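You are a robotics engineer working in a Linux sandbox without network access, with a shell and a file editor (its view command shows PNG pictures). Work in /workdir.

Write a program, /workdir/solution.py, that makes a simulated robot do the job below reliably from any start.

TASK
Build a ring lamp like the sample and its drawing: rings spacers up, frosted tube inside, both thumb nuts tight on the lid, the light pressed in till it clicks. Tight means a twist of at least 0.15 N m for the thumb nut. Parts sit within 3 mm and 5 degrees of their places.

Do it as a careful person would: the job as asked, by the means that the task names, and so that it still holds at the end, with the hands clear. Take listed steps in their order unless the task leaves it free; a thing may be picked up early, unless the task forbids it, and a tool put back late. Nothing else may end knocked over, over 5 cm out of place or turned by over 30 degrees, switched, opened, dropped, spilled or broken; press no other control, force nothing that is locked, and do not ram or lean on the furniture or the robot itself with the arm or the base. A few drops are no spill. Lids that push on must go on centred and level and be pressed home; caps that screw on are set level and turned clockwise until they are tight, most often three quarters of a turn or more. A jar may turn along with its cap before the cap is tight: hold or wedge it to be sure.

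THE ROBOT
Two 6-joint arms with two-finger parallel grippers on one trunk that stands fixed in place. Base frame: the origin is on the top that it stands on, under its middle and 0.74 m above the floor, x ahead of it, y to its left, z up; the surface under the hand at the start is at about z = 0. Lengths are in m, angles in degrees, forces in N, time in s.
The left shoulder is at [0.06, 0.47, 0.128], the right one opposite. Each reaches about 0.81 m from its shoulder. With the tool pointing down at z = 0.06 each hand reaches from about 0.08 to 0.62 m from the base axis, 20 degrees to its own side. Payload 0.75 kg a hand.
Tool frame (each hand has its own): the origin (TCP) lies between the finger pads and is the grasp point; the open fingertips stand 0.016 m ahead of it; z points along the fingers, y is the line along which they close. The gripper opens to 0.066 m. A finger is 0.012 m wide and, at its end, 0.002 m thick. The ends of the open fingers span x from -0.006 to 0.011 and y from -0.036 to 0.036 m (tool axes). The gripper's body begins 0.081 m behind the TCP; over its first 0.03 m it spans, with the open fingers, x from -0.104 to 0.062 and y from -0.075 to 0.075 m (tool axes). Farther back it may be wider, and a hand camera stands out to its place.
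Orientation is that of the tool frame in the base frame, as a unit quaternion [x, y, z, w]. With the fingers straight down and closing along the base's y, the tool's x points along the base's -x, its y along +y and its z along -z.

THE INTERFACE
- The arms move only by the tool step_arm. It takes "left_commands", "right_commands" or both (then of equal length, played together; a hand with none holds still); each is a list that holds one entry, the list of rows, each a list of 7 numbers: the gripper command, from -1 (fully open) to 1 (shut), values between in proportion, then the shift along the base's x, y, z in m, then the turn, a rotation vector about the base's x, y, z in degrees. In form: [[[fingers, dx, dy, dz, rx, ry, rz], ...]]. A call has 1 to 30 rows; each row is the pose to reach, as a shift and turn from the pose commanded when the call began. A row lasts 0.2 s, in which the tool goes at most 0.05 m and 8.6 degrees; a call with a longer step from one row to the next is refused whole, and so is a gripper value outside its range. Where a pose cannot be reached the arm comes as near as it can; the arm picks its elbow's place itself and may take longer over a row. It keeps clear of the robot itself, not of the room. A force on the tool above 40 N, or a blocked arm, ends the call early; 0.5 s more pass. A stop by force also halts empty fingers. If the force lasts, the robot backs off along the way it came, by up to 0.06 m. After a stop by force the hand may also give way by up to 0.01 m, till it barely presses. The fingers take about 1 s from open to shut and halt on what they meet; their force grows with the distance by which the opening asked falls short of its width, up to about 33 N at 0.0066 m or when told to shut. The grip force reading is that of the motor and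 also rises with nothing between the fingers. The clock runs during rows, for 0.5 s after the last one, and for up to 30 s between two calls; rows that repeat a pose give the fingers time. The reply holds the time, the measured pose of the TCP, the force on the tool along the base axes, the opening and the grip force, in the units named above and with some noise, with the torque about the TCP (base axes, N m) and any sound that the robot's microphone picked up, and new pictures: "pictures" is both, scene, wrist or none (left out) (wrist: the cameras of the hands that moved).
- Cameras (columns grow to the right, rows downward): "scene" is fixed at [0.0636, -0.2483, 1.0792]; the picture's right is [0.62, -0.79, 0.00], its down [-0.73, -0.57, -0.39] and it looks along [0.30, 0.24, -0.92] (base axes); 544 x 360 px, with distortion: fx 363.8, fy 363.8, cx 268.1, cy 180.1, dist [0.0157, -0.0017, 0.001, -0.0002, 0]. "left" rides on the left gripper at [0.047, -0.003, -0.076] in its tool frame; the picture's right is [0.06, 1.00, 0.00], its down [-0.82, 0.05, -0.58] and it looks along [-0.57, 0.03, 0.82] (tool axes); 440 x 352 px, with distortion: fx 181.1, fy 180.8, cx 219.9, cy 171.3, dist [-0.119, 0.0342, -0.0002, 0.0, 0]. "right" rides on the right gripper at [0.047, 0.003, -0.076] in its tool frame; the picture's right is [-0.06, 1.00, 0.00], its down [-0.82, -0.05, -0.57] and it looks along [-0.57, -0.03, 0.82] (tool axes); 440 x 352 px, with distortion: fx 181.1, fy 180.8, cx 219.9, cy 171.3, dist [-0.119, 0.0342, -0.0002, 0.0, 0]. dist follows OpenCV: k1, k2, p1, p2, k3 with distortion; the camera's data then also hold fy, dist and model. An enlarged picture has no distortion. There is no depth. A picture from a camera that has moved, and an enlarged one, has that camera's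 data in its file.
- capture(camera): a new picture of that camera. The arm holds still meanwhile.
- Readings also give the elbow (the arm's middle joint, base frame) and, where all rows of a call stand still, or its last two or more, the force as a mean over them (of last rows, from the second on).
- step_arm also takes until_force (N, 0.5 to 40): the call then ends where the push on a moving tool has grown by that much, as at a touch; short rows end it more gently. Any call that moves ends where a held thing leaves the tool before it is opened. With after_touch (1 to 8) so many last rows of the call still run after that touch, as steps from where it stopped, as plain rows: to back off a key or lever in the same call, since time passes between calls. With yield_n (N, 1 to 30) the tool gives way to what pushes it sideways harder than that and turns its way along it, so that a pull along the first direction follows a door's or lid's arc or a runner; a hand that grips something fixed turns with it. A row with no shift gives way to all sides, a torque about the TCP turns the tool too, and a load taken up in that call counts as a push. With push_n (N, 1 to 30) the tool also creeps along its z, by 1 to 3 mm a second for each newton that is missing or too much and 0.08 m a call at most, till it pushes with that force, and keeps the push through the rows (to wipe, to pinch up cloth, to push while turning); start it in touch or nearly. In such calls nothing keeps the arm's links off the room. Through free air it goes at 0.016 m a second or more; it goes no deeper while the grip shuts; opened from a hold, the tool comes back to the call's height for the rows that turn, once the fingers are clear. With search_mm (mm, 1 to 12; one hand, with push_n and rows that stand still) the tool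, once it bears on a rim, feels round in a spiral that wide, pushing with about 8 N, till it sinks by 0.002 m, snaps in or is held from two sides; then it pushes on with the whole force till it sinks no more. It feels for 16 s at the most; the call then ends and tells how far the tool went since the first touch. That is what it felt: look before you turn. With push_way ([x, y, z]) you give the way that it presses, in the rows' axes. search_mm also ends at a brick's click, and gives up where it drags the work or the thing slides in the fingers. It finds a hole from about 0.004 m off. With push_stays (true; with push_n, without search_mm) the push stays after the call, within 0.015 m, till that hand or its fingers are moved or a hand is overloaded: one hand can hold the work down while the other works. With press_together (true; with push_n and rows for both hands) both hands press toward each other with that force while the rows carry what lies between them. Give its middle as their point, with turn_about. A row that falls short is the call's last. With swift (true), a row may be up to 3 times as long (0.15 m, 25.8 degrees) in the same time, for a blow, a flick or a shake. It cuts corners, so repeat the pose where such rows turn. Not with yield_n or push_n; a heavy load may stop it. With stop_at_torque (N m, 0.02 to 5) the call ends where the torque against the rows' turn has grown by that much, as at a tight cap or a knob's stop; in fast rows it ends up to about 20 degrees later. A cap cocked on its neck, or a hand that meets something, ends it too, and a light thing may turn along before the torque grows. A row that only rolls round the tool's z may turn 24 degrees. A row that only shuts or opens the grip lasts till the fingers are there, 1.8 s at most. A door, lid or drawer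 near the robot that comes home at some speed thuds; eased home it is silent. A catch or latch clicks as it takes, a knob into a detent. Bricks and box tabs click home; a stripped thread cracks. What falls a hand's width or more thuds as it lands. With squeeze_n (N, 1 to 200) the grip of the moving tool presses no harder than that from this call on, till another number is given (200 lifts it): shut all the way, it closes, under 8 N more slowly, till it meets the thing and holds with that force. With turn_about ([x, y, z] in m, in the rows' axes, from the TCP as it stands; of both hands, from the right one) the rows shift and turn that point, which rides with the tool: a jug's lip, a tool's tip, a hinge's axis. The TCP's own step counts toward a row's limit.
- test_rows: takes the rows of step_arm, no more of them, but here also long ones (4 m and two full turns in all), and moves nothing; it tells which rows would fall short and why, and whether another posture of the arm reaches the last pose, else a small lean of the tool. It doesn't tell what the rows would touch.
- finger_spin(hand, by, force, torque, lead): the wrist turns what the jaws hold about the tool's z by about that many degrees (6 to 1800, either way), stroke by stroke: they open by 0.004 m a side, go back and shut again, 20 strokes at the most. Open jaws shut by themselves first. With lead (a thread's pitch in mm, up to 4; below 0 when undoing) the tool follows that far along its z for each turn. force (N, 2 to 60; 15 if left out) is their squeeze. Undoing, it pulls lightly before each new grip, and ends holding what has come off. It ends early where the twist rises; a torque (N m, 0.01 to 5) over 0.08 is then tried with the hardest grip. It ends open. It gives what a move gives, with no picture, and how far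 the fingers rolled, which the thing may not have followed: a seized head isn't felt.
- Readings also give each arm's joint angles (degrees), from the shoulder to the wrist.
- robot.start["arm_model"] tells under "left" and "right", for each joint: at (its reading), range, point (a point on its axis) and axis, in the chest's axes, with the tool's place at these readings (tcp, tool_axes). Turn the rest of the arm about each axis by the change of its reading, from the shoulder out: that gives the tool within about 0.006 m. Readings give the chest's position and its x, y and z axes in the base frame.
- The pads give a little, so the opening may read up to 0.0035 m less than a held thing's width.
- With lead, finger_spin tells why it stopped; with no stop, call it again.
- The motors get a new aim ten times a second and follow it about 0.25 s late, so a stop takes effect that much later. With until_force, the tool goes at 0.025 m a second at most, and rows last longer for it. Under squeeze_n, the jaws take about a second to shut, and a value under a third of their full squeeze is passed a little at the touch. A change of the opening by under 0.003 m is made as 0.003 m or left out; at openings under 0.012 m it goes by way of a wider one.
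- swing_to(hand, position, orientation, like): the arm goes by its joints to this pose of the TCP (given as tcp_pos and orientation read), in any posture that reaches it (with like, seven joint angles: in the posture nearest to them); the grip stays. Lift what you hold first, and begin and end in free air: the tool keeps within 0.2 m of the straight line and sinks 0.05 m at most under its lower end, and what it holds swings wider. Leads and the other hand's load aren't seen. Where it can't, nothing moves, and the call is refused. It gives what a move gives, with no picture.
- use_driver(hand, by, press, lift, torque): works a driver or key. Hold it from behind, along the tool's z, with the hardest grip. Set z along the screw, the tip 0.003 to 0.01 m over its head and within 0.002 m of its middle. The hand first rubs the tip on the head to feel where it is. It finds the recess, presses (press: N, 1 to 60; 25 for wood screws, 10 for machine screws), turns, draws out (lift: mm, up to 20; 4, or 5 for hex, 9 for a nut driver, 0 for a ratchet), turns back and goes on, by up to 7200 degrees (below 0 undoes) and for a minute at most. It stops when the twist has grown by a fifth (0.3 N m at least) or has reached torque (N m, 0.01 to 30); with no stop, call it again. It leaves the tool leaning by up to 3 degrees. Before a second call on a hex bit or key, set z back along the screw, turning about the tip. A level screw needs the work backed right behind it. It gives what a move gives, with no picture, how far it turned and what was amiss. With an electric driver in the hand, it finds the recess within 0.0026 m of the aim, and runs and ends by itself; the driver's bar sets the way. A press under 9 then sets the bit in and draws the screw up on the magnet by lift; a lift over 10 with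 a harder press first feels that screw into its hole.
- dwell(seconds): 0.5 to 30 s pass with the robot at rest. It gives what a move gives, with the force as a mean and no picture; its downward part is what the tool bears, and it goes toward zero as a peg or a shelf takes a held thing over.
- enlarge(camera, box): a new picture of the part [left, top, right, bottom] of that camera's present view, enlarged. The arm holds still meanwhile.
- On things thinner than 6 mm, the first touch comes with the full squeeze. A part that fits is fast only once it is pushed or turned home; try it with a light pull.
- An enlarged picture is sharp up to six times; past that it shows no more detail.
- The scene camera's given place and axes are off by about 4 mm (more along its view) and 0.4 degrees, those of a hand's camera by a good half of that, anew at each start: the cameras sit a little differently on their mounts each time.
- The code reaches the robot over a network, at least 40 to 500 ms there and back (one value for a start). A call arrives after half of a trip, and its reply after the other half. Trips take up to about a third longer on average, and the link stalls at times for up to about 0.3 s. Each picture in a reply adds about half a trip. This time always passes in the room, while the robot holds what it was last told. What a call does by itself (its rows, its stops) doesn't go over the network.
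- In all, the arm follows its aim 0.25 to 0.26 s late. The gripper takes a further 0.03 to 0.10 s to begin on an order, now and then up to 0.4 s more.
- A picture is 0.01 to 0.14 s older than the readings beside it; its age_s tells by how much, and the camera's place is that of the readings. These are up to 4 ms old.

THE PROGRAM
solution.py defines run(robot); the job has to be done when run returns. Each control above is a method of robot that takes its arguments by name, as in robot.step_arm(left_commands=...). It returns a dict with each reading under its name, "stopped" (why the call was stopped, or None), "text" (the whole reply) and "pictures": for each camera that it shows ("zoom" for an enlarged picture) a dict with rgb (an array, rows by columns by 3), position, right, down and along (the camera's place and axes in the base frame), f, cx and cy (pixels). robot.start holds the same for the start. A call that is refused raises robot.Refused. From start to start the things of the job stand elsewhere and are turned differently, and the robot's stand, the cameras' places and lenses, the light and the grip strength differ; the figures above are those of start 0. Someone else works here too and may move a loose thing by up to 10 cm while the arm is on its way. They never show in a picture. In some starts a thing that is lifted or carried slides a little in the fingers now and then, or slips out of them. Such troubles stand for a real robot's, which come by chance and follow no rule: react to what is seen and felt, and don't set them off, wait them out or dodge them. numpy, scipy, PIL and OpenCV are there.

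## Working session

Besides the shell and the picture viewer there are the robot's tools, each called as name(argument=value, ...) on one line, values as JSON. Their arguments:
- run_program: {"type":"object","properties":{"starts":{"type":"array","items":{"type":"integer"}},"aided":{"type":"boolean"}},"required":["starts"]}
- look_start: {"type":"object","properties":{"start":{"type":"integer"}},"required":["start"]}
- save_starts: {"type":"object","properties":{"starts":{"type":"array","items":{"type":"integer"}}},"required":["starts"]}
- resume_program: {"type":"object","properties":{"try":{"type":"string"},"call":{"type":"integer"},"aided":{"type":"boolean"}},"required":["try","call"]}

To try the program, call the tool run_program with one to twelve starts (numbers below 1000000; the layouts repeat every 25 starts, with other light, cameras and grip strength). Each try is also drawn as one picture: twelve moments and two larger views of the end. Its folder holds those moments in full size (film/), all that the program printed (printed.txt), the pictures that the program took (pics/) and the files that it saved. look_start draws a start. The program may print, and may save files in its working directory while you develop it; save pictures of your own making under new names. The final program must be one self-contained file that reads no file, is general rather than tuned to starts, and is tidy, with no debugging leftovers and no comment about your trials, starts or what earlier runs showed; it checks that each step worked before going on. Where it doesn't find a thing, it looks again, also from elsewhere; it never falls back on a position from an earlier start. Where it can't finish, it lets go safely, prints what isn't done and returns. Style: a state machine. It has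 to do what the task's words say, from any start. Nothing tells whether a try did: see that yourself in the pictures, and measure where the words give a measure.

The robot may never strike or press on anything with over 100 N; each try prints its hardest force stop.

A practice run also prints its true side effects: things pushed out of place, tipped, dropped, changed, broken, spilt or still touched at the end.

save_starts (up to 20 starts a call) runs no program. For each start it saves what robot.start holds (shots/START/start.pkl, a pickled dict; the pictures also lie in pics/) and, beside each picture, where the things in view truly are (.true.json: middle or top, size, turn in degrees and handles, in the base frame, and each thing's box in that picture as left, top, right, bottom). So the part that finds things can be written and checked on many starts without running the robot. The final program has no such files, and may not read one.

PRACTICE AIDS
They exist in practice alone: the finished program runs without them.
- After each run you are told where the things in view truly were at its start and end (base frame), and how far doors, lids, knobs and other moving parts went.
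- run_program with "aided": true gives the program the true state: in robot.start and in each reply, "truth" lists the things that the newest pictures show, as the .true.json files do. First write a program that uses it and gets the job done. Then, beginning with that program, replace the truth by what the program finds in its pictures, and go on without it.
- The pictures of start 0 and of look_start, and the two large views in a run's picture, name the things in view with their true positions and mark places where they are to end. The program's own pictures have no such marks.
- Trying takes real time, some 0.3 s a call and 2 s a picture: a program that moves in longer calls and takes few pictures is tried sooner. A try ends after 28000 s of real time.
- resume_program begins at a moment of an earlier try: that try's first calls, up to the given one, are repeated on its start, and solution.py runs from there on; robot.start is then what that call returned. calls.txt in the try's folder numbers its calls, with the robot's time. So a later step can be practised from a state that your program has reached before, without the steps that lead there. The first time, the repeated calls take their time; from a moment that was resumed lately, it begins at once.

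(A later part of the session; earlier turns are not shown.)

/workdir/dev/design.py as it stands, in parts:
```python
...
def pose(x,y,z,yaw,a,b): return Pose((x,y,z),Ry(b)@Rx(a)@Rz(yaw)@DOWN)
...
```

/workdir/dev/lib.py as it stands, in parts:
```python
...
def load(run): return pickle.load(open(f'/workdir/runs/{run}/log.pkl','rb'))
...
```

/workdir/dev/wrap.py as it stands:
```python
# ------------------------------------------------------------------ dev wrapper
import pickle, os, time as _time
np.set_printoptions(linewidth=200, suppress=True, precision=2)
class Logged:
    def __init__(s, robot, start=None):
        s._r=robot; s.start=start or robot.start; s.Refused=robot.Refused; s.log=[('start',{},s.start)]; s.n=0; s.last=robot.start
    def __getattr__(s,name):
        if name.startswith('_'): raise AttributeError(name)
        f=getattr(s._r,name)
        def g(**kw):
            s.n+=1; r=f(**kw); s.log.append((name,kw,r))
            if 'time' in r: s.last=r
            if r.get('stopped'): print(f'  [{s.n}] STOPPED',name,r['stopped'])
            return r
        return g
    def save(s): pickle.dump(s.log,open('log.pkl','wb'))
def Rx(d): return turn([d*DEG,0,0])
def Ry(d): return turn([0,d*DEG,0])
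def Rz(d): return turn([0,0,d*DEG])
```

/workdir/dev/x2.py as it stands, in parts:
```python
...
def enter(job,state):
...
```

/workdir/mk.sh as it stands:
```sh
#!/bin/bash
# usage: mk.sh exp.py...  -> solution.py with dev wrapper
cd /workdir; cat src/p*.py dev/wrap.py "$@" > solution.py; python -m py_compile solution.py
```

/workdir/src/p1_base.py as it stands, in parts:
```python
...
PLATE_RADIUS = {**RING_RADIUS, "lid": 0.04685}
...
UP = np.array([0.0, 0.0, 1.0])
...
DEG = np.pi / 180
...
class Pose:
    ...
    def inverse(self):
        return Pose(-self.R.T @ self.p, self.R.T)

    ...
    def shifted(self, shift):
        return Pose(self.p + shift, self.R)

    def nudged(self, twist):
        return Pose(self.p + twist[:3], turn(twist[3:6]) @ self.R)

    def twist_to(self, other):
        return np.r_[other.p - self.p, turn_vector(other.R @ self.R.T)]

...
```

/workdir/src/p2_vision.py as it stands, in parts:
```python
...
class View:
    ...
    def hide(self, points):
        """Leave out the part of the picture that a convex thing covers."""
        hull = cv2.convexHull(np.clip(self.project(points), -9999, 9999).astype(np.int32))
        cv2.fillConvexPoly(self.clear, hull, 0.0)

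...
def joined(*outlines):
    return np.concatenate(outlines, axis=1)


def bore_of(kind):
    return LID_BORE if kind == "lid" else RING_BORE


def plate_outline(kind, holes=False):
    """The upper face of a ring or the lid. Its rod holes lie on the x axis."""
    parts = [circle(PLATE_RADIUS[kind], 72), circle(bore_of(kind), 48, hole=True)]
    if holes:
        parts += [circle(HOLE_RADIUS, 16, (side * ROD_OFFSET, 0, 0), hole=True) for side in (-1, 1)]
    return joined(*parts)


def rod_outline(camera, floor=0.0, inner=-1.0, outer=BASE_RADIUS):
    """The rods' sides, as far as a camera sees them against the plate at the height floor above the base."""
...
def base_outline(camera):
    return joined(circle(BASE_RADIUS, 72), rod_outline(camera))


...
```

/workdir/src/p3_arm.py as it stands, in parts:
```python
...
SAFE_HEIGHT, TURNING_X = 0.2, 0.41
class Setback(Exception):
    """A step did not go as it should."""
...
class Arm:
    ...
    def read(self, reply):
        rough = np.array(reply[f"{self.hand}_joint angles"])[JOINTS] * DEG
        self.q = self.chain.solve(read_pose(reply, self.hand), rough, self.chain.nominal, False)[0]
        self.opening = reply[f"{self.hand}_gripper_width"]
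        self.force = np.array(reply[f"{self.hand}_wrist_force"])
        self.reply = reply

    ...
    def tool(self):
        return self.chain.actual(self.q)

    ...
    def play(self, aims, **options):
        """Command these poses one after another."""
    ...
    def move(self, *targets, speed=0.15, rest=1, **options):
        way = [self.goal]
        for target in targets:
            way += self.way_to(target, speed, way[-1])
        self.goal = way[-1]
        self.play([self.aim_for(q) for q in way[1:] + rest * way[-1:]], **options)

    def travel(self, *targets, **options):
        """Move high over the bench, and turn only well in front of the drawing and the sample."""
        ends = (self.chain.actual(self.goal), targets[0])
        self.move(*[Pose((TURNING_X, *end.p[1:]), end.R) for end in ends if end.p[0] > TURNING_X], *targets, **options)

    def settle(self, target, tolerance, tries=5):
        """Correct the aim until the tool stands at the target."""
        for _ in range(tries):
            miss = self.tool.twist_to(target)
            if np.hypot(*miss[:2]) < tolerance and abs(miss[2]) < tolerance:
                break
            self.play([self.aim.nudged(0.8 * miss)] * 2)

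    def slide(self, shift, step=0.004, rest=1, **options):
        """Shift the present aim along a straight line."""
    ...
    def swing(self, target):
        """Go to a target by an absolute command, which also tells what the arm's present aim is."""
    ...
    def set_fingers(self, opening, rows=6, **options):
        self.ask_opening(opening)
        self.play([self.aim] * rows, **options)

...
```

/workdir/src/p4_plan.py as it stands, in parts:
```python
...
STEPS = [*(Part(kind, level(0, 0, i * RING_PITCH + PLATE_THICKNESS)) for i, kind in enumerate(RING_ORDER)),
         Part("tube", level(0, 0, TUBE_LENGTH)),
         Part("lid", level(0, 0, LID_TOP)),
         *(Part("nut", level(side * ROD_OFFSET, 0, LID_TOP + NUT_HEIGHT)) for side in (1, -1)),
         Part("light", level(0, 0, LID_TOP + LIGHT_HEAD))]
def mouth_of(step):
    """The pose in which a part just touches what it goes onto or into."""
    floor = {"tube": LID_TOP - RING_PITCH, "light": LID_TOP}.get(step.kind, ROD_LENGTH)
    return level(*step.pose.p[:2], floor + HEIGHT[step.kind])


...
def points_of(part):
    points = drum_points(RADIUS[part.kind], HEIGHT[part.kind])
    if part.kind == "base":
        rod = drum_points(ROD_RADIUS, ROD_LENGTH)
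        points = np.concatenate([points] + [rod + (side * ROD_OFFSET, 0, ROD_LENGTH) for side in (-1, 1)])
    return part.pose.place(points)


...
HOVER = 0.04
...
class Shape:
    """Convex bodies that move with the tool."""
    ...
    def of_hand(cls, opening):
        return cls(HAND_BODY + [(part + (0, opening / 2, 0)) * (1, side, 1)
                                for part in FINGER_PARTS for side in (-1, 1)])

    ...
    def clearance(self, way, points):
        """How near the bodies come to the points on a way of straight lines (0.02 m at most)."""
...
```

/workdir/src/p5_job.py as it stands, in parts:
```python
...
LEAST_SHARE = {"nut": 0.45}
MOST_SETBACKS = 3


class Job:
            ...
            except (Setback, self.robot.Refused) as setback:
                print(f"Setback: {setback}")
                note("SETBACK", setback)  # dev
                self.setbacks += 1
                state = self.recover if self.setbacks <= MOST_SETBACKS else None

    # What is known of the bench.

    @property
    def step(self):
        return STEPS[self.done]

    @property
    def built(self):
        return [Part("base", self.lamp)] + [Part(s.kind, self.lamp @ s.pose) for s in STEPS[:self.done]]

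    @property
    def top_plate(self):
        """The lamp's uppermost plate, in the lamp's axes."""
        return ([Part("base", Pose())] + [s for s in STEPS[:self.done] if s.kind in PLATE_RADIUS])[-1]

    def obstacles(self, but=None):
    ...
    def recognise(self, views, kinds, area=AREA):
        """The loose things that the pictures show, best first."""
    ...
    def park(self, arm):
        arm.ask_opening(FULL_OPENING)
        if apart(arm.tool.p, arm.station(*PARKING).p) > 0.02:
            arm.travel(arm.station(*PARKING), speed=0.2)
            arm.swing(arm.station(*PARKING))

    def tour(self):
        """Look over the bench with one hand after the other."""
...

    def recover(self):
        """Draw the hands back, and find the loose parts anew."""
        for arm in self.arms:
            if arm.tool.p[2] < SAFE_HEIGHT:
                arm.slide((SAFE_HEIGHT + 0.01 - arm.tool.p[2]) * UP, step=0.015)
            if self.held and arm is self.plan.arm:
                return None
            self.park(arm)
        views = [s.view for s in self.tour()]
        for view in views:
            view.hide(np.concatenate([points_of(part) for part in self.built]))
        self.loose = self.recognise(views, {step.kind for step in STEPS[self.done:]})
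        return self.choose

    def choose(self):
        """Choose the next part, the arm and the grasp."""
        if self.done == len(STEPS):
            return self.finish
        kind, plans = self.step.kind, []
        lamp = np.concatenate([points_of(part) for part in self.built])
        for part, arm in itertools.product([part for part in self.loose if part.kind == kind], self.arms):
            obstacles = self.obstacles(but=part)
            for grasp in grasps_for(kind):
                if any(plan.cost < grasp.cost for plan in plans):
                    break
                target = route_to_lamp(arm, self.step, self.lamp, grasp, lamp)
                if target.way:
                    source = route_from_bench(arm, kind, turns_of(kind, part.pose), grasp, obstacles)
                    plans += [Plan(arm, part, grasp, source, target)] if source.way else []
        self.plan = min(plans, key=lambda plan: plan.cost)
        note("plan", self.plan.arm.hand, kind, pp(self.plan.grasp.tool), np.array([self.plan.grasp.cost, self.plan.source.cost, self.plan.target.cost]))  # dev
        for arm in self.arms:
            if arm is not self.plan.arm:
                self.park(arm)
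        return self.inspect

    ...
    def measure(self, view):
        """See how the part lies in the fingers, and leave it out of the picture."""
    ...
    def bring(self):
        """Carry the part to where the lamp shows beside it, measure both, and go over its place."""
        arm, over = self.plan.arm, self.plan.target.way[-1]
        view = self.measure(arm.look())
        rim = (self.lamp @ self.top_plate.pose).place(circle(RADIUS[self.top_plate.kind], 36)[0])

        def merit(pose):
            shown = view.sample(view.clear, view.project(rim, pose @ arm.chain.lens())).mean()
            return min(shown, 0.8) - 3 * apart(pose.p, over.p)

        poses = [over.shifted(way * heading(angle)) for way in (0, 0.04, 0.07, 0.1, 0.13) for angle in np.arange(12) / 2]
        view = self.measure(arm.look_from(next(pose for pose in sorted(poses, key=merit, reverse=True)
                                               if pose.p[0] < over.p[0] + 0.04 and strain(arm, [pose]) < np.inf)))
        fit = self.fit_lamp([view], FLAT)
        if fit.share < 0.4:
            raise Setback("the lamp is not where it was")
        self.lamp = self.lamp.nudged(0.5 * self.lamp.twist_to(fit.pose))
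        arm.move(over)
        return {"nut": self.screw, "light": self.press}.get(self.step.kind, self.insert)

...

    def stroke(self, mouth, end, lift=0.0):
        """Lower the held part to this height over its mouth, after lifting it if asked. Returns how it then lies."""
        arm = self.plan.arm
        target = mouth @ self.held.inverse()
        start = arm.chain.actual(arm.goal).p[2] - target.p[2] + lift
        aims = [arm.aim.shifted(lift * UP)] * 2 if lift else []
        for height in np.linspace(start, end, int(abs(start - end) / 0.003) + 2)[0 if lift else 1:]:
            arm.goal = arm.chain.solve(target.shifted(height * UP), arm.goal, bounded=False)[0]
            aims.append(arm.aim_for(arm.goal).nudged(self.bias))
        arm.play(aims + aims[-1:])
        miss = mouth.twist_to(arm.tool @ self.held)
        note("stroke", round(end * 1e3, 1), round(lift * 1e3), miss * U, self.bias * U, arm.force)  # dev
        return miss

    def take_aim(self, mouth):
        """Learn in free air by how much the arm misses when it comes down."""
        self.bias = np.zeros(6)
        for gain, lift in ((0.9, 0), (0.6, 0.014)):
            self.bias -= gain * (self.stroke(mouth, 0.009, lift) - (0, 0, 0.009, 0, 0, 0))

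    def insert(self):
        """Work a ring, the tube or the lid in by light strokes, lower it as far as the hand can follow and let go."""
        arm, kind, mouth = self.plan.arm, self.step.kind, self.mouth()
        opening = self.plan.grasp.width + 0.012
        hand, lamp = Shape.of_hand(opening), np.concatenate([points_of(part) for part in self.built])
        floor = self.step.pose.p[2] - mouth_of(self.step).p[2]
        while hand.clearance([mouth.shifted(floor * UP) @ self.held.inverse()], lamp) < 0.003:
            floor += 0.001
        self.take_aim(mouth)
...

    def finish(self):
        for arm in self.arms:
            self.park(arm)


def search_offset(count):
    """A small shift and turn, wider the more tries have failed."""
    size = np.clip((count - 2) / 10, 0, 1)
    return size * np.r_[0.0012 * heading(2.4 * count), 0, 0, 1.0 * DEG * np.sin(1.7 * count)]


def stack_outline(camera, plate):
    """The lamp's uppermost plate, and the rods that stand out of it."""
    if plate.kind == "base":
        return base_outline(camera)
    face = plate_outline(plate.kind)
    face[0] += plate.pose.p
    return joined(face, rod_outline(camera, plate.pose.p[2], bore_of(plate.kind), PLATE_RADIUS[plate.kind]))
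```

run_program(starts=[8,2,5], aided=true)

```text
start 8: the program ran to its end; ended at 349 s after 118 calls; force stops 0; side effects: rl ring1 is still touched; picture: runs/021_start8/film.png
truly, at the start (base frame, m): lamp base middle [0.368, 0.035, 0.078], turned -92.0 degrees; frosted tube middle [0.41, -0.469, 0.055], turned -96.0 degrees; lamp lid middle [0.236, 0.474, 0.005], turned -13.0 degrees; small lamp ring middle [0.189, -0.142, 0.007], turned -75.0 degrees; medium lamp ring middle [0.275, 0.33, 0.007], turned -130.0 degrees; large lamp ring middle [0.452, -0.139, 0.007], turned -71.0 degrees; widest lamp ring middle [0.43, 0.2, 0.007], turned -20.0 degrees; widest lamp ring middle [0.259, -0.305, 0.007], turned -95.0 degrees; large lamp ring middle [0.44, 0.404, 0.007], turned -41.0 degrees; medium lamp ring middle [0.548, -0.32, 0.007], turned -108.0 degrees; small lamp ring middle [0.22, 0.175, 0.007], turned -161.0 degrees; thumb nut middle [0.192, 0.061, 0.008], turned -129.0 degrees; thumb nut middle [0.24, -0.044, 0.008], turned -79.0 degrees; lamp light middle [0.477, -0.015, 0.018], turned -75.0 degrees
truly, at the end (base frame, m): lamp base middle [0.365, 0.036, 0.078], turned -95.0 degrees; frosted tube middle [0.41, -0.469, 0.055], turned -96.0 degrees; small lamp ring middle [0.189, -0.142, 0.007], turned -75.0 degrees; medium lamp ring middle [0.364, 0.039, 0.184], turned -95.0 degrees; large lamp ring middle [0.452, -0.139, 0.007], turned -71.0 degrees; widest lamp ring middle [0.43, 0.2, 0.007], turned -20.0 degrees; widest lamp ring middle [0.259, -0.305, 0.007], turned -95.0 degrees; large lamp ring middle [0.44, 0.404, 0.007], turned -41.0 degrees; medium lamp ring middle [0.548, -0.32, 0.007], turned -108.0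 degrees; small lamp ring middle [0.366, 0.037, 0.033], turned -96.0 degrees; thumb nut middle [0.192, 0.061, 0.008], turned -129.0 degrees; thumb nut middle [0.24, -0.044, 0.008], turned -79.0 degrees; lamp light middle [0.477, -0.015, 0.018], turned -75.0 degrees; large engraved plate middle [0.195, -0.78, 0.064], turned -90.0 degrees; large drilled plate middle [0.327, -0.78, 0.057], turned -90.0 degrees
Setback: the medium does not go in
cpu 35

start 2: the program ran to its end; ended at 547 s after 164 calls; force stops 0; side effects: rl ring1 is still touched; picture: runs/021_start2/film.png
truly, at the start (base frame, m): lamp base middle [0.355, 0.026, 0.078], turned -92.0 degrees; frosted tube middle [0.324, -0.315, 0.055], turned -77.0 degrees; lamp lid middle [0.383, 0.465, 0.005], turned 25.0 degrees; small lamp ring middle [0.278, -0.151, 0.007], turned -86.0 degrees; medium lamp ring middle [0.194, 0.343, 0.007], turned -99.0 degrees; large lamp ring middle [0.428, -0.151, 0.007], turned -76.0 degrees; widest lamp ring middle [0.427, 0.197, 0.007], turned -13.0 degrees; widest lamp ring middle [0.165, -0.299, 0.007], turned -97.0 degrees; large lamp ring middle [0.448, 0.374, 0.007], turned -47.0 degrees; medium lamp ring middle [0.491, -0.314, 0.007], turned -103.0 degrees; small lamp ring middle [0.259, 0.21, 0.007], turned -166.0 degrees; thumb nut middle [0.197, 0.091, 0.008], turned -94.0 degrees; thumb nut middle [0.196, 0.017, 0.008], turned -73.0 degrees; lamp light middle [0.473, 0.046, 0.018], turned -63.0 degrees
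truly, at the end (base frame, m): lamp base middle [0.354, 0.028, 0.078], turned -92.0 degrees; frosted tube middle [0.324, -0.315, 0.055], turned -77.0 degrees; lamp lid middle [0.383, 0.465, 0.005], turned 25.0 degrees; small lamp ring middle [0.278, -0.151, 0.007], turned -86.0 degrees; medium lamp ring middle [0.354, 0.029, 0.192], turned 89.0 degrees; large lamp ring middle [0.428, -0.151, 0.007], turned -76.0 degrees; widest lamp ring middle [0.427, 0.197, 0.007], turned -13.0 degrees; widest lamp ring middle [0.165, -0.299, 0.007], turned -97.0 degrees; large lamp ring middle [0.448, 0.374, 0.007], turned -47.0 degrees; medium lamp ring middle [0.491, -0.314, 0.007], turned -103.0 degrees; small lamp ring middle [0.355, 0.029, 0.033], turned -91.0 degrees; thumb nut middle [0.197, 0.091, 0.008], turned -94.0 degrees; thumb nut middle [0.196, 0.017, 0.008], turned -73.0 degrees; large engraved plate middle [0.195, -0.78, 0.064], turned -90.0 degrees; large drilled plate middle [0.327, -0.78, 0.057], turned -90.0 degrees
Setback: the small is not where it was
Setback: the medium does not go in
cpu 47

start 5: the program ran to its end; ended at 186 s after 41 calls; force stops 0; side effects: none; picture: runs/021_start5/film.png
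truly, at the start (base frame, m): lamp base middle [0.345, 0.033, 0.078], turned -87.0 degrees; frosted tube middle [0.323, -0.328, 0.055], turned -110.0 degrees; lamp lid middle [0.229, 0.497, 0.005], turned 14.0 degrees; small lamp ring middle [0.179, -0.105, 0.007], turned -37.0 degrees; medium lamp ring middle [0.25, 0.33, 0.007], turned -127.0 degrees; large lamp ring middle [0.424, -0.157, 0.007], turned -79.0 degrees; widest lamp ring middle [0.43, 0.2, 0.007], turned -20.0 degrees; widest lamp ring middle [0.188, -0.295, 0.007], turned -84.0 degrees; large lamp ring middle [0.458, 0.369, 0.007], turned -43.0 degrees; medium lamp ring middle [0.533, -0.331, 0.007], turned -116.0 degrees; small lamp ring middle [0.276, 0.19, 0.007], turned -173.0 degrees; thumb nut middle [0.197, 0.057, 0.008], turned -117.0 degrees; thumb nut middle [0.242, 0.025, 0.008], turned -87.0 degrees; lamp light middle [0.477, -0.044, 0.018], turned -89.0 degrees
truly, at the end (base frame, m): lamp base middle [0.345, 0.033, 0.078], turned -87.0 degrees; frosted tube middle [0.323, -0.328, 0.055], turned -110.0 degrees; lamp lid middle [0.229, 0.497, 0.005], turned 14.0 degrees; small lamp ring middle [0.179, -0.105, 0.007], turned -37.0 degrees; medium lamp ring middle [0.25, 0.33, 0.007], turned -127.0 degrees; large lamp ring middle [0.424, -0.157, 0.007], turned -79.0 degrees; widest lamp ring middle [0.43, 0.2, 0.007], turned -20.0 degrees; widest lamp ring middle [0.188, -0.295, 0.007], turned -84.0 degrees; large lamp ring middle [0.458, 0.369, 0.007], turned -43.0 degrees; medium lamp ring middle [0.533, -0.331, 0.007], turned -116.0 degrees; small lamp ring middle [0.273, 0.19, 0.007], turned -173.0 degrees; thumb nut middle [0.197, 0.057, 0.008], turned -117.0 degrees; thumb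 nut middle [0.242, 0.025, 0.008], turned -87.0 degrees; lamp light middle [0.477, -0.044, 0.018], turned -89.0 degrees; large engraved plate middle [0.195, -0.78, 0.064], turned -90.0 degrees; large drilled plate middle [0.327, -0.78, 0.057], turned -90.0 degrees
  [40] STOPPED step_arm stopped in row 8 (left hand): the held thing left the tool; the commanded pose is now the measured one
Setback: the left arm stopped: stopped in row 8 (left hand): the held thing left the tool; the commanded pose is now the measured one
cpu 31
```

```bash
cd /workdir && grep -v seen runs/021_start8/notes.txt | cut -c1-170 | head -90
```

```text
[0] t=0 step 0 survey
    calibration 0.9944838455476753 [-0.01  0.07  0.13 -0.23  0.27 -1.68] [-0.   -0.54  0.37  0.37 -0.65 -3.81]
[30] t=107 step 0 choose
    plan left small [36.35  0.    8.  ] [127.28 127.28   0.  ] [0.   0.   0.02]
[30] t=107 step 0 inspect
    lamp [-0.07  0.45 -0.    0.    0.   -0.24] 0.79 336
    top base [-0.01 -0.05 -0.17 -0.05  0.1   0.14] 0.79 334
[32] t=148 step 0 pick
    before [ 0.4   0.02  0.   -0.    0.11 -0.21] 0.75 96
    at grasp [ 0.75  0.45  0.08  0.07 -0.17 -0.26]
    opening 0.0195 0.021 [ 0.24  0.55 -0.12 -0.02 -0.11 -0.1 ]
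[40] t=165 step 0 bring
    in hand [-0.02  0.31 -0.06 -0.6  -0.17 -0.27] 0.7 69
    in hand [-0.05  0.06  0.15  0.02 -0.09 -0.04] 0.78 76
    lamp [-0.3  -0.37  0.    0.    0.   -0.  ] 0.83 95
[43] t=172 step 0 insert
    stroke 9.0 0 [-0.74 -1.87  5.59  0.53  0.11 -0.09] [0. 0. 0. 0. 0. 0.] [  7.2 -10.8   2.6]
    stroke 9.0 14 [ 0.08 -0.96  9.83 -0.05 -0.12 -0.09] [ 0.66  1.69  3.07 -0.48 -0.1   0.08] [ 5.3 -7.6  2.2]
    stroke -8.0 0 [ 0.29 -0.71 -9.78 -0.16 -0.12 -0.1 ] [ 0.61  2.26  2.57 -0.45 -0.03  0.14] [  6.5 -10.2   2.5]
    stroke -29.8 0 [ -0.33   0.37 -31.73  -0.05  -0.12  -0.01] [ 0.61  2.26  2.57 -0.45 -0.03  0.14] [ 7.2 -9.   1.3]
    stroke -51.7 0 [ -0.27   0.37 -48.45  -0.51  -0.34  -0.13] [ 0.61  2.26  2.57 -0.45 -0.03  0.14] [ 4.5 -7.3  0.4]
    stroke -68.4 0 [ -0.44   0.16 -61.93  -0.86  -0.57  -0.14] [ 0.61  2.26  2.57 -0.45 -0.03  0.14] [ 3.9 -3.7  2.5]
    stroke -81.9 0 [  0.2   -0.37 -68.86  -1.32  -0.91  -0.15] [ 0.61  2.26  2.57 -0.45 -0.03  0.14] [ 1.  -1.9  2. ]
    stroke -87.0 0 [ -0.1    0.04 -75.25  -1.32  -0.91  -0.15] [ 0.61  2.26  2.57 -0.45 -0.03  0.14] [-0.1 -1.5  2.4]
    stroke -87.0 0 [ -0.1    0.14 -75.45  -1.32  -0.91  -0.15] [ 0.61  2.26  2.57 -0.45 -0.03  0.14] [ 0.7 -0.4  1.9]
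    stroke -87.0 20 [  0.09  -0.36 -73.65  -1.32  -0.79  -0.15] [ 0.61  2.26  2.57 -0.45 -0.03  0.14] [ 0.3 -1.7  2.1]
    stroke -87.0 20 [  0.06  -0.46 -74.75  -1.32  -0.79  -0.04] [ 0.61  2.26  2.57 -0.45 -0.03  0.14] [ 0.9 -1.1  2.4]
    in hand [ 0.43 -0.05 -0.1   0.63  0.56  1.22] 0.49 48
    stroke -87.0 0 [ -0.12  -0.61 -78.23  -1.03  -0.22   0.13] [ 0.61  2.26  2.57 -0.45 -0.03  0.14] [ 0.5 -2.9  3.2]
    stroke -87.0 20 [ -0.13   0.34 -80.4   -0.92  -0.22   0.05] [ 0.61  2.26  2.57 -0.45 -0.03  0.14] [ 3.  -4.3  1. ]
    stroke -87.0 0 [ -0.13   0.44 -80.49  -0.92  -0.22   0.05] [ 0.61  2.26  2.57 -0.45 -0.03  0.14] [ 2.8 -3.7  1.2]
    in hand [ 0.   -0.06 -0.16  0.12 -0.07  0.19] 0.53 52
[61] t=209 step 1 choose
    plan left medium [39.84  0.    8.  ] [127.28 127.28   0.  ] [0.   0.   0.02]
[61] t=209 step 1 inspect
    lamp [-0.3   0.37  0.   -0.   -0.   -1.14] 0.52 177
    top small [-0.03  0.56  0.96  0.36  0.12 -0.  ] 0.44 106
[63] t=221 step 1 pick
    before [ 0.09  0.01  0.21 -0.15 -0.01 -0.05] 0.78 100
    at grasp [-1.21  0.34 -0.72  0.03  0.31  0.2 ]
    opening 0.0265 0.02797 [-1.11  0.54 -0.82 -0.04  0.46 -0.02]
[71] t=239 step 1 bring
    in hand [-0.02  0.17 -0.16 -0.25  0.13 -0.11] 0.71 71
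    in hand [-0.   -0.01  0.17  0.22  0.06  0.11] 0.7 70
    lamp [ 0.07  0.35  0.   -0.   -0.    0.  ] 0.79 81
[74] t=247 step 1 insert
    stroke 9.0 0 [ 0.6  -2.62  4.88  0.34 -0.02  0.12] [0. 0. 0. 0. 0. 0.] [  7.  -10.    1.8]
    stroke 9.0 14 [-0.34  0.03  8.72 -0.    0.22  0.12] [-0.54  2.36  3.71 -0.3   0.02 -0.1 ] [  7.3 -10.5   2.6]
    stroke -8.0 0 [-0.04  0.07 -7.49 -0.12  0.22  0.1 ] [-0.33  2.34  3.88 -0.3  -0.11 -0.17] [  6.7 -10.5   1.5]
    stroke -27.5 0 [ -0.22  -0.3  -24.43  -0.35   0.11   0.09] [-0.33  2.34  3.88 -0.3  -0.11 -0.17] [ 5.3 -7.2  2.6]
    stroke -44.4 0 [ -0.43   0.24 -42.64  -0.47  -0.01   0.19] [-0.33  2.34  3.88 -0.3  -0.11 -0.17] [  7.3 -10.8   1.3]
    stroke -62.6 0 [ -0.46  -0.07 -52.7   -0.82  -0.34   0.07] [-0.33  2.34  3.88 -0.3  -0.11 -0.17] [-0.2 -0.1  0.8]
    stroke -72.7 0 [ -0.37  -0.59 -59.97  -1.17  -0.45   0.18] [-0.33  2.34  3.88 -0.3  -0.11 -0.17] [ 0.  -1.7  2.5]
    stroke -80.0 0 [ -0.37  -0.98 -66.57  -1.17  -0.45   0.18] [-0.33  2.34  3.88 -0.3  -0.11 -0.17] [-0.3 -1.2  2.2]
    stroke -86.6 0 [  0.03  -0.97 -73.48  -1.28  -0.45   0.17] [-0.33  2.34  3.88 -0.3  -0.11 -0.17] [ 0.6 -1.1  2.7]
    stroke -87.0 0 [ -0.25  -0.66 -74.76  -1.17  -0.56   0.17] [-0.33  2.34  3.88 -0.3  -0.11 -0.17] [-0.4  0.5  2.4]
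    stroke -87.0 20 [ -0.55  -0.24 -75.04  -1.05  -0.45   0.06] [-0.33  2.34  3.88 -0.3  -0.11 -0.17] [ 1.8 -1.8  1.6]
    stroke -87.0 20 [ -0.85  -0.45 -75.26  -1.17  -0.45   0.06] [-0.33  2.34  3.88 -0.3  -0.11 -0.17] [ 1.8 -3.3  1.5]
    in hand [-0.09  0.08 -0.02  0.    0.1   0.  ] 0.63 63
    stroke -87.0 0 [ -1.02  -0.34 -75.55  -1.05  -0.35  -0.31] [-0.33  2.34  3.88 -0.3  -0.11 -0.17] [ 0.4 -2.   0.8]
    stroke -87.0 20 [ -0.54   0.1  -75.43  -0.94  -0.47  -0.27] [-0.33  2.34  3.88 -0.3  -0.11 -0.17] [ 1.2 -2.   3. ]
    stroke -87.0 20 [ -1.12  -0.57 -74.06  -1.05  -0.47  -0.18] [-0.33  2.34  3.88 -0.3  -0.11 -0.17] [ 0.3 -2.1  2.5]
    in hand [ 0.01  0.01 -0.06 -0.01  0.18 -0.18] 0.6 60
    stroke -87.0 0 [ -1.09  -0.18 -77.5   -0.95  -0.4   -0.3 ] [-0.33  2.34  3.88 -0.3  -0.11 -0.17] [ 3.2 -4.7  1.5]
    stroke -87.0 0 [ -1.09  -0.18 -77.6   -0.95  -0.4   -0.3 ] [-0.33  2.34  3.88 -0.3  -0.11 -0.17] [ 2.7 -5.1  1.1]
    stroke -87.0 20 [ -1.13   0.72 -78.1   -0.95  -0.4   -0.27] [-0.33  2.34  3.88 -0.3  -0.11 -0.17] [ 3.1 -4.1  2.2]
    stroke -87.0 20 [ -2.05  -0.47 -78.    -0.95  -0.52  -0.63] [-0.33  2.34  3.88 -0.3  -0.11 -0.17] [ 1.  -1.9  0.7]
    in hand [-0.17 -0.    0.01  0.09  0.15  0.16] 0.51 51
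    stroke -87.0 0 [ -0.55  -0.02 -77.34  -0.64  -0.49  -0.24] [-0.33  2.34  3.88 -0.3  -0.11 -0.17] [ 3.3 -3.9  1.3]
    stroke -87.0 20 [ -2.25   0.09 -72.98  -0.75  -0.36  -0.33] [-0.33  2.34  3.88 -0.3  -0.11 -0.17] [-1.5  0.1  4.7]
    stroke -87.0 20 [ -2.09  -1.12 -76.89  -0.87  -0.36  -0.86] [-0.33  2.34  3.88 -0.3  -0.11 -0.17] [ 0.6 -2.5  2.4]
    in hand [ 0.05 -0.02 -0.05 -0.1  -0.19 -0.05] 0.62 62
    stroke -87.0 0 [ -0.84   0.66 -78.31  -0.84  -0.57  -0.55] [-0.33  2.34  3.88 -0.3  -0.11 -0.17] [ 3.1 -4.1  1.6]
    stroke -87.0 20 [ -2.65  -0.5  -74.26  -1.08  -0.44  -0.13] [-0.33  2.34  3.88 -0.3  -0.11 -0.17] [-1.  -0.1  3.2]
    stroke -87.0 20 [ -1.05  -0.46 -77.22  -0.86  -0.67  -0.42] [-0.33  2.34  3.88 -0.3  -0.11 -0.17] [ 3.  -4.9  0.7]
    in hand [ 0.01 -0.02  0.09  0.1  -0.02  0.32] 0.6 60
    stroke -87.0 0 [ -1.61   0.63 -73.86  -0.87  -0.58  -0.73] [-0.33  2.34  3.88 -0.3  -0.11 -0.17] [0.  0.1 3.7]
    stroke -87.0 20 [ -2.8   -1.46 -76.17  -0.98  -0.46  -0.68] [-0.33  2.34  3.88 -0.3  -0.11 -0.17] [ 0.3 -2.1  1.9]
    stroke -87.0 20 [ -0.69   0.43 -77.73  -0.76  -0.69  -0.13] [-0.33  2.34  3.88 -0.3  -0.11 -0.17] [ 2.9 -2.9  0.9]
    in hand [-0.06  0.04  0.   -0.05  0.04 -0.36] 0.57 57
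    stroke -87.0 0 [ -3.19   0.17 -72.53  -0.8   -0.42  -0.58] [-0.33  2.34  3.88 -0.3  -0.11 -0.17] [-2.7  1.8  5. ]
    stroke -87.0 20 [ -2.54  -1.64 -75.87  -1.03  -0.2   -0.82] [-0.33  2.34  3.88 -0.3  -0.11 -0.17] [ 0.3 -1.4  2.2]
    stroke -87.0 20 [ -1.39   0.31 -73.81  -0.68  -0.43  -0.57] [-0.33  2.34  3.88 -0.3  -0.11 -0.17] [-0.8  1.3  4.9]
    in hand [-0.4  -0.01  0.21 -0.26 -0.11 -0.17] 0.61 61
    stroke -87.0 0 [ -3.43  -0.65 -74.01  -1.06  -0.18  -0.22] [-0.33  2.34  3.88 -0.3  -0.11 -0.17] [-2.   0.9  3.4]
    stroke -87.0 20 [ -1.34   0.05 -78.58  -0.95  -0.3   -0.84] [-0.33  2.34  3.88 -0.3  -0.11 -0.17] [ 2.1 -3.4  1.9]
    stroke -87.0 20 [ -2.57   0.57 -76.07  -0.83  -0.44  -0.97] [-0.33  2.34  3.88 -0.3  -0.11 -0.17] [ 0.2 -0.8  3.6]
    in hand [-0.23 -0.01  0.06 -0.13  0.23 -0.18] 0.66 67
    stroke -87.0 0 [ -2.77  -1.53 -74.48  -0.85  -0.2   -0.56] [-0.33  2.34  3.88 -0.3  -0.11 -0.17] [-0.2 -1.4  3.7]
    SETBACK the medium does not go in
```

```bash
cd /workdir && grep -v seen runs/021_start5/notes.txt | cut -c1-170 | head -30; grep -v seen runs/021_start2/notes.txt | cut -c1-170 | head -75
```

```text
[0] t=0 step 0 survey
    calibration 0.9929411764705882 [-0.79  0.36 -0.52  1.51  0.15 -2.36] [-0.2   0.03 -0.01  1.75 -2.6   4.36]
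[30] t=122 step 0 choose
    plan left small [36.35  0.    8.  ] [ 127.28 -127.28   -0.  ] [0.   0.   0.13]
[30] t=122 step 0 inspect
    lamp [ 0.1   0.11 -0.    0.   -0.   -0.14] 0.78 331
    top base [ 0.03 -0.02 -0.11 -0.   -0.07 -0.05] 0.8 338
[32] t=163 step 0 pick
    before [ 0.05 -0.03  0.02 -0.05 -0.13  0.25] 0.82 107
    at grasp [-0.96  0.19 -0.19  0.29  0.13 -0.  ]
    opening 0.0194 0.021 [-1.25  0.08 -0.28  0.2   0.2  -0.16]
    SETBACK the left arm stopped: stopped in row 8 (left hand): the held thing left the tool; the commanded pose is now the measured one
[40] t=184 step 0 recover
[0] t=0 step 0 survey
    calibration 0.8855282503675699 [ 2.43 -0.1   0.53 -8.79 -0.35  3.94] [ 0.55 -0.53 -0.33 -0.48 -0.71 -0.73]
[30] t=115 step 0 choose
    plan left small [36.35  0.    8.  ] [127.28 127.28   0.  ] [0.   0.02 0.03]
[30] t=115 step 0 inspect
    lamp [-0.61  0.05 -0.    0.    0.    0.12] 0.79 340
    top base [ 0.01 -0.07 -0.41  0.05  0.22  0.47] 0.8 339
[32] t=156 step 0 pick
    before [0.08 0.26 0.22 0.01 0.02 3.11] 0.0 0
    SETBACK the small is not where it was
[34] t=166 step 0 recover
[65] t=282 step 0 choose
    plan left small [36.35  0.    8.  ] [127.28 127.28   0.  ] [0.   0.01 0.03]
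[65] t=282 step 0 inspect
    lamp [-0.31  0.17 -0.    0.    0.   -0.1 ] 0.81 342
    top base [-0.01  0.09 -0.12  0.28  0.11  0.24] 0.79 335
[67] t=304 step 0 pick
    before [ 0.41 -0.19  0.24 -0.08  0.05 -0.34] 0.86 109
    at grasp [-0.15 -0.61  0.39 -0.06 -0.02 -0.17]
    opening 0.0195 0.021 [-0.13 -0.77  0.12  0.   -0.09 -0.08]
[75] t=324 step 0 bring
    in hand [ 0.01 -0.29 -0.22 -0.59 -0.25  0.25] 0.79 78
    in hand [ 0.03  0.02  0.01 -0.08  0.22 -0.09] 0.79 78
    lamp [ 1.84  0.03  0.    0.    0.   -0.  ] 0.91 138
[78] t=332 step 0 insert
    stroke 9.0 0 [ 2.49 -0.3   6.43  0.3  -0.08  0.08] [0. 0. 0. 0. 0. 0.] [ 6.6 -7.2  1.4]
    stroke 9.0 14 [1.16 0.12 6.82 0.19 0.03 0.17] [-2.24  0.27  2.31 -0.27  0.08 -0.07] [  8.2 -10.4   2.3]
    stroke -8.0 0 [ 0.11  0.15 -9.19 -0.15  0.13  0.2 ] [-2.94  0.2   3.61 -0.38  0.06 -0.17] [ 8.2 -9.3  1.3]
    stroke -29.2 0 [  0.43  -0.61 -27.17  -0.28   0.02   0.13] [-2.94  0.2   3.61 -0.38  0.06 -0.17] [ 6.2 -7.2  1.4]
    stroke -47.2 0 [ -0.71  -0.41 -42.9   -0.53   0.18   0.11] [-2.94  0.2   3.61 -0.38  0.06 -0.17] [ 3.8 -6.2  0.9]
    stroke -62.9 0 [ -0.49  -0.91 -54.64  -0.81  -0.12  -0.03] [-2.94  0.2   3.61 -0.38  0.06 -0.17] [ 2.8 -3.3  1.9]
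    stroke -74.6 0 [ -0.55  -0.76 -63.03  -1.09  -0.3    0.04] [-2.94  0.2   3.61 -0.38  0.06 -0.17] [ 0.6 -1.8  1.1]
    stroke -83.0 0 [ -0.13  -0.85 -70.64  -1.14  -0.61  -0.19] [-2.94  0.2   3.61 -0.38  0.06 -0.17] [ 1.7 -0.6  1.6]
    stroke -88.0 0 [ -0.17  -0.52 -75.19  -1.07  -0.73  -0.08] [-2.94  0.2   3.61 -0.38  0.06 -0.17] [-0.5 -0.7  2.8]
    stroke -88.0 0 [ -0.28  -0.42 -75.49  -1.07  -0.73  -0.09] [-2.94  0.2   3.61 -0.38  0.06 -0.17] [0.8 0.1 1.4]
    stroke -88.0 20 [ -0.16  -1.04 -74.8   -1.07  -0.74  -0.06] [-2.94  0.2   3.61 -0.38  0.06 -0.17] [ 0.4 -0.6  2.5]
    stroke -88.0 20 [  0.02  -1.05 -74.7   -1.08  -0.74   0.06] [-2.94  0.2   3.61 -0.38  0.06 -0.17] [0.3 0.5 2.6]
    in hand [ 0.18 -0.01 -0.13  0.61  0.34  0.56] 0.57 56
    stroke -88.0 0 [ -0.44  -1.   -79.53  -0.78  -0.31   0.1 ] [-2.94  0.2   3.61 -0.38  0.06 -0.17] [ 3.  -3.6  1.4]
    stroke -88.0 0 [ -0.45  -1.   -79.73  -0.78  -0.31   0.09] [-2.94  0.2   3.61 -0.38  0.06 -0.17] [ 2.7 -3.4  1.3]
    stroke -88.0 20 [  0.12  -0.78 -77.73  -0.77  -0.32  -0.05] [-2.94  0.2   3.61 -0.38  0.06 -0.17] [ 1.5 -1.2  2.3]
    stroke -88.0 20 [ -1.05  -0.74 -78.78  -0.91  -0.31  -0.01] [-2.94  0.2   3.61 -0.38  0.06 -0.17] [ 0.8 -2.1  1.9]
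    in hand [0.22 0.01 0.05 0.55 0.21 0.48] 0.56 55
    stroke -88.0 0 [ -0.11  -1.03 -81.19  -0.59  -0.48   0.07] [-2.94  0.2   3.61 -0.38  0.06 -0.17] [ 4.3 -4.   1.8]
    stroke -88.0 20 [ -0.08  -0.38 -78.04  -0.63  -0.13  -0.02] [-2.94  0.2   3.61 -0.38  0.06 -0.17] [ 1.3 -0.9  1.8]
    stroke -88.0 20 [ -0.82  -0.67 -80.38  -0.69  -0.15  -0.12] [-2.94  0.2   3.61 -0.38  0.06 -0.17] [ 2.9 -3.   1.4]
    in hand [ 0.14 -0.08 -0.38 -0.01  0.16  0.09] 0.57 56
    stroke -88.0 0 [  0.01  -0.52 -82.63  -0.6   -0.1    0.03] [-2.94  0.2   3.61 -0.38  0.06 -0.17] [ 4.  -5.   0.9]
    stroke -88.0 0 [  0.    -0.52 -82.73  -0.6   -0.1    0.02] [-2.94  0.2   3.61 -0.38  0.06 -0.17] [ 4.6 -5.2  1. ]
    in hand [ 0.02 -0.07 -0.09 -0.25 -0.24  0.07] 0.55 54
[105] t=392 step 1 choose
    plan left medium [39.84  0.    8.  ] [ 127.28 -127.28   -0.  ] [0.   0.02 0.17]
[105] t=392 step 1 inspect
    lamp [-0.16 -0.19  0.   -0.   -0.    0.96] 0.48 167
    top small [-0.62  0.88  2.04 -1.95  0.21 -0.01] 0.49 118
[107] t=404 step 1 pick
    before [ 0.87 -0.98  0.27 -0.01  0.08 -0.37] 0.8 101
    at grasp [ 0.67  0.1   0.75  0.01 -0.16  0.06]
    opening 0.0265 0.02797 [-0.31 -0.39 -0.08 -0.18  0.13  0.04]
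[115] t=423 step 1 bring
    in hand [-0.13 -0.27 -0.41 -0.31 -0.57 -0.02] 0.77 77
    in hand [-0.09  0.03 -0.08 -0.15 -0.27 -0.02] 0.77 77
    lamp [ 0.76  1.62  0.    0.   -0.    0.  ] 0.71 88
[119] t=435 step 1 insert
    stroke 9.0 0 [ 0.05 -2.07  3.16  0.32  0.37 -0.38] [0. 0. 0. 0. 0. 0.] [ 8.5 -9.6  1.7]
    stroke 9.0 14 [-0.4  -1.13  9.66  0.03  0.13  0.18] [-0.04  1.87  5.26 -0.29 -0.34  0.34] [ 6.3 -8.   1.9]
    stroke -8.0 0 [-0.22 -0.31 -7.05  0.05  0.   -0.11] [ 0.2   2.54  4.86 -0.3  -0.42  0.23] [ 7.  -9.4  1. ]
    stroke -27.1 0 [ -0.2    0.19 -24.    -0.21  -0.21  -0.1 ] [ 0.2   2.54  4.86 -0.3  -0.42  0.23] [ 4.8 -7.1  0.8]
    stroke -44.0 0 [ -0.16   0.29 -39.3   -0.38  -0.42  -0.11] [ 0.2   2.54  4.86 -0.3  -0.42  0.23] [ 1.1 -2.  -1.8]
    stroke -59.3 0 [ -0.15   0.05 -49.37  -0.66  -0.61  -0.09] [ 0.2   2.54  4.86 -0.3  -0.42  0.23] [ 1.8 -2.8  1.5]
    stroke -69.4 0 [ -0.07   0.09 -56.8   -0.92  -0.68  -0.09] [ 0.2   2.54  4.86 -0.3  -0.42  0.23] [ 1.1 -2.5  4.1]
    stroke -76.8 0 [ -0.16  -0.03 -63.    -0.99  -1.01  -0.07] [ 0.2   2.54  4.86 -0.3  -0.42  0.23] [ 1.4 -0.2  1.8]
    stroke -83.0 0 [ -0.4   -0.09 -69.14  -1.11  -0.97  -0.24] [ 0.2   2.54  4.86 -0.3  -0.42  0.23] [ 0.3 -1.1  1.8]
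    stroke -88.0 0 [ -0.24  -0.73 -73.72  -1.01  -0.86  -0.19] [ 0.2   2.54  4.86 -0.3  -0.42  0.23] [-1.4 -0.2  2.1]
    stroke -88.0 0 [ -0.18  -0.74 -74.11  -1.02  -0.86  -0.09] [ 0.2   2.54  4.86 -0.3  -0.42  0.23] [-0.3  0.   2.3]
```

```bash
cd /workdir && cat > dev/moved.py <<'E'
import pickle,sys,numpy as np
for run in sys.argv[1:]:
    log=pickle.load(open(f'/workdir/runs/{run}/log.pkl','rb')); prev=None
    for i,(n,kw,r) in enumerate(log):
        T=r.get('truth')
        if not T: continue
        if prev:
            hands=[np.array(r[h+'_tcp_pos']) for h in ('left','right')]
            for t in T:
                d=[np.linalg.norm(np.subtract(t['centre'],p['centre'])) for p in prev if p['name']==t['name']]
                if d and min(d)>0.006 and t['foot_top_z'][0]<0.01 and t['centre'][1]>-0.7: print(run,i,r['time'],t['name'],t['centre'],t['yaw'],t['tilt'],round(min(d),3),hands)
        prev=(prev or [])+T
E
python dev/moved.py 021_start2 021_start5 016_start2 | head -20; python - <<'E'
import pickle
log=pickle.load(open('/workdir/runs/021_start5/log.pkl','rb'))
for n,kw,r in log[38:42]:
    print(n,r['time'],r['left_tcp_pos'],r['left_gripper_width'],r['left_grip_force'],[t for t in r['truth'] if 'small' in t['name'] and t['centre'][1]>0]); 
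print(log[40][2]['text'][:900])
E
```

```text
021_start2 33 162.9 small lamp ring [0.177, 0.215, 0.007] -165.0 0 0.082 [array([0.2891, 0.215 , 0.0671]), array([ 0.2707, -0.4   ,  0.251 ])]
016_start2 39 172.9 small lamp ring [0.255, 0.214, 0.018] -166.0 2 0.012 [array([0.2855, 0.2211, 0.0331]), array([ 0.2703, -0.4003,  0.2509])]
016_start2 92 323.5 large lamp ring [0.422, -0.157, 0.013] -76.0 1 0.009 [array([0.2665, 0.3851, 0.2541]), array([ 0.4329, -0.2024,  0.0224])]
016_start2 116 386.1 widest lamp ring [0.421, 0.202, 0.013] -13.0 2 0.01 [array([0.3729, 0.211 , 0.0295]), array([ 0.2669, -0.4049,  0.25  ])]
016_start2 136 451.5 widest lamp ring [0.153, -0.219, 0.007] -98.0 0 0.081 [array([0.2666, 0.3851, 0.254 ]), array([ 0.1753, -0.2544,  0.0595])]
step_arm 178.5 [0.2404, 0.1872, 0.0175] 0.0194 33.1 [{'name': 'small lamp ring', 'centre': [0.275, 0.19, 0.007], 'size': [0.093, 0.093, 0.014], 'yaw': -173.0, 'tilt': 0, 'foot_top_z': [0.0, 0.014]}]
step_arm 180.8 [0.238, 0.1919, 0.0289] 0.0194 33.2 [{'name': 'small lamp ring', 'centre': [0.272, 0.194, 0.018], 'size': [0.093, 0.093, 0.014], 'yaw': -173.0, 'tilt': 1, 'foot_top_z': [0.01, 0.027]}]
step_arm 183.8 [0.2419, 0.1878, 0.1673] 0.0 25.8 [{'name': 'small lamp ring', 'centre': [0.273, 0.19, 0.007], 'size': [0.093, 0.093, 0.014], 'yaw': -173.0, 'tilt': 0, 'foot_top_z': [0.0, 0.014]}]
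step_arm 185.5 [0.2415, 0.188, 0.2031] 0.0 25.4 [{'name': 'small lamp ring', 'centre': [0.273, 0.19, 0.007], 'size': [0.093, 0.093, 0.014], 'yaw': -173.0, 'tilt': 0, 'foot_top_z': [0.0, 0.014]}]
time: 183.8
left_tcp_pos: [0.2419, 0.1878, 0.1673]
left_orientation: [0.651, 0.759, 0.012, -0.005]
left_wrist_force: [-0.7, 0.0, 0.1]
left_moment: [0.0, 0.1, 0.03]
left_gripper_width: 0.0
left_grip_force: 25.8
left_joint angles: [57.9, -2.7, 0.0, 104.9, -1.2, 78.7, -23.1]
left_elbow: [0.0839, 0.4309, 0.43]
right_tcp_pos: [0.2705, -0.4007, 0.2501]
right_orientation: [-0.002, 1.0, 0.001, 0.001]
right_wrist_force: [0.4, 0.0, 0.1]
right_moment: [0.03, -0.01, 0.05]
right_gripper_width: 0.066
right_grip_force: 0.0
right_joint angles: [18.2, -25.9, 0.0, 111.0, 0.1, 94.9, 17.9]
right_elbow: [-0.0141, -0.4939, 0.424]
left joints allow a turn about the tool's z of: [150.0, -190.0]
chest position: [0.0002, 0.0, 0.128]
chest axes: [[1.0, 0.0, 0.0], [0.0, 1.0, 0.0], [0.0, 0.0, 1.0]]
stopped in row 8 (left hand): the held thing left the tool; the commanded pose is now the measured one
```

```bash
cd /workdir && python - <<'E'
p='/workdir/src/p5_job.py'; s=open(p).read()
a=s.index('    def insert(self):'); b=s.index('    def finish(self):')
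s=s[:a]+'''    def enter(self, mouth, depth):
        """Feel the held part into its mouth by light strokes, till it sinks by half this depth."""
        arm = self.plan.arm
        self.take_aim(mouth)
        for tried in range(20):
            if tried % 3 == 2:
                arm.slide(0.02 * UP, rest=2, pictures="wrist")
                self.measure(arm.view())
            miss = self.stroke(mouth.nudged(search_offset(tried)), -depth, 0.02 * (tried > 0 and tried % 3 != 2))
            if miss[2] < -depth / 2:
                return miss
            self.bias -= 0.6 * miss * (1, 1, 0, 1, 1, 1)
            self.bias[2] -= max(miss[2] - 0.0005, 0)
        raise Setback(f"the {self.step.kind} does not go in")

    def floor(self, mouth):
        """How far below its mouth the hand can follow the held part."""
        hand, lamp = Shape.of_hand(self.plan.grasp.width + 0.012), self.lamp_points
        floor = self.step.pose.p[2] - mouth_of(self.step).p[2]
        while floor < 0 and hand.clearance([mouth.shifted(floor * UP) @ self.held.inverse()], lamp) < 0.003:
            floor += 0.001
        return floor

    def let_go(self):
        arm = self.plan.arm
        arm.set_fingers(self.plan.grasp.width + 0.012)
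        self.held = None
        arm.slide((SAFE_HEIGHT - arm.tool.p[2]) * UP, step=0.015)

    def thread(self):
        """Thread a ring or the lid onto the rods, and lower it as far as the hand can follow."""
        arm, mouth = self.plan.arm, self.mouth()
        self.enter(mouth, 0.007)
        self.stroke(mouth, self.floor(mouth), pictures="wrist")
        self.measure(arm.view())
        miss = mouth.twist_to(arm.tool @ self.held)
        if np.hypot(*miss[:2]) > 0.004 or np.hypot(*miss[3:5]) > 5 * DEG:
            raise Setback(f"the {self.step.kind} is not on both rods")
        self.let_go()
        self.done += 1
        return self.choose if self.done < STOP else self.finish

    def sink(self):
        """Lower the tube through the rings, keeping it on the lamp's axis."""
        arm, mouth = self.plan.arm, self.mouth()
        floor = self.floor(mouth)
        miss = self.enter(mouth, 0.008)
        for _ in range(int(-floor / 0.008) + 1):
            self.bias -= 0.6 * miss * (1, 1, 0, 1, 1, 1)
            before, miss = miss[2], self.stroke(mouth, max(miss[2] - 0.012, floor))
            if miss[2] < floor + 0.004 or miss[2] > before - 0.003:
                break
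        if miss[2] > floor + 0.008:
            raise Setback("the tube catches on a ring")
        self.let_go()
        self.done += 1
        return self.choose if self.done < STOP else self.finish

    screw = press = None

'''+s[b:]
s=s.replace('''        return {"nut": self.screw, "light": self.press}.get(self.step.kind, self.insert)''','''        return {"tube": self.sink, "nut": self.screw, "light": self.press}.get(self.step.kind, self.thread)''')
s=s.replace("def stroke(self, mouth, end, lift=0.0):","def stroke(self, mouth, end, lift=0.0, **options):").replace("arm.play(aims + aims[-1:])","arm.play(aims + aims[-1:], **options)")
s=s.replace('''    @property
    def top_plate''','''    @property
    def lamp_points(self):
        return np.concatenate([points_of(part) for part in self.built])

    @property
    def top_plate''')
s=s.replace('''        lamp = np.concatenate([points_of(part) for part in self.built])
''','''        lamp = self.lamp_points
''')
a=s.index('    def recover(self):'); b=s.index('    def choose(self):')
s=s[:a]+'''    def recover(self):
        """Draw the hands back, return what they hold to the bench, and find the loose parts anew."""
        for arm in self.arms:
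            holding = self.held and arm is self.plan.arm and arm.opening > 0.008
            height = self.plan.target.way[-1].p[2] if holding else SAFE_HEIGHT
            if arm.tool.p[2] < height:
                arm.slide((height + 0.01 - arm.tool.p[2]) * UP, step=0.008)
            arm.swing(arm.tool.shifted(0.01 * UP))
            if holding:
                self.set_down(self.plan.source)
            self.park(arm)
        self.held = None
        views = [s.view for s in self.tour()]
        for view in views:
            view.hide(self.lamp_points)
        self.loose = self.recognise(views, {step.kind for step in STEPS[self.done:]})
        return self.choose

    def set_down(self, route):
        """Stand the held part on the bench and draw the hand away."""
        arm, target = self.plan.arm, route.pose @ self.held.inverse()
        arm.travel(*route.way[::-1], target.shifted(HOVER * UP), target.shifted(0.015 * UP))
        arm.settle(target.shifted(0.015 * UP), 0.003, 2)
        arm.slide((target.p[2] - 0.002 - arm.tool.p[2]) * UP)
        arm.set_fingers(self.plan.grasp.opening)
        self.held = None
        arm.slide(HOVER * UP)
        arm.move(*route.way)

'''+s[b:]
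s=s.replace("MOST_SETBACKS = 3","MOST_SETBACKS = 3\nSTOP = 10  # dev")
a=s.index('def stack_outline')
s=s[:a]+'''def stack_outline(camera, plate):
    """The lamp's uppermost plate, and the rods that stand out of it."""
    if plate.kind == "base":
        return base_outline(camera)
    face = plate_outline(plate.kind)
    face[0] += plate.pose.p
    if plate is STEPS[0]:
        face = face[:, ((camera - face[0]) * face[1]).sum(1) > 0.015]
    return joined(face, rod_outline(camera, plate.pose.p[2], bore_of(plate.kind), PLATE_RADIUS[plate.kind]))


'''
open(p,'w').write(s)
E
./mk.sh dev/x2.py
```

```text
(no output)
```

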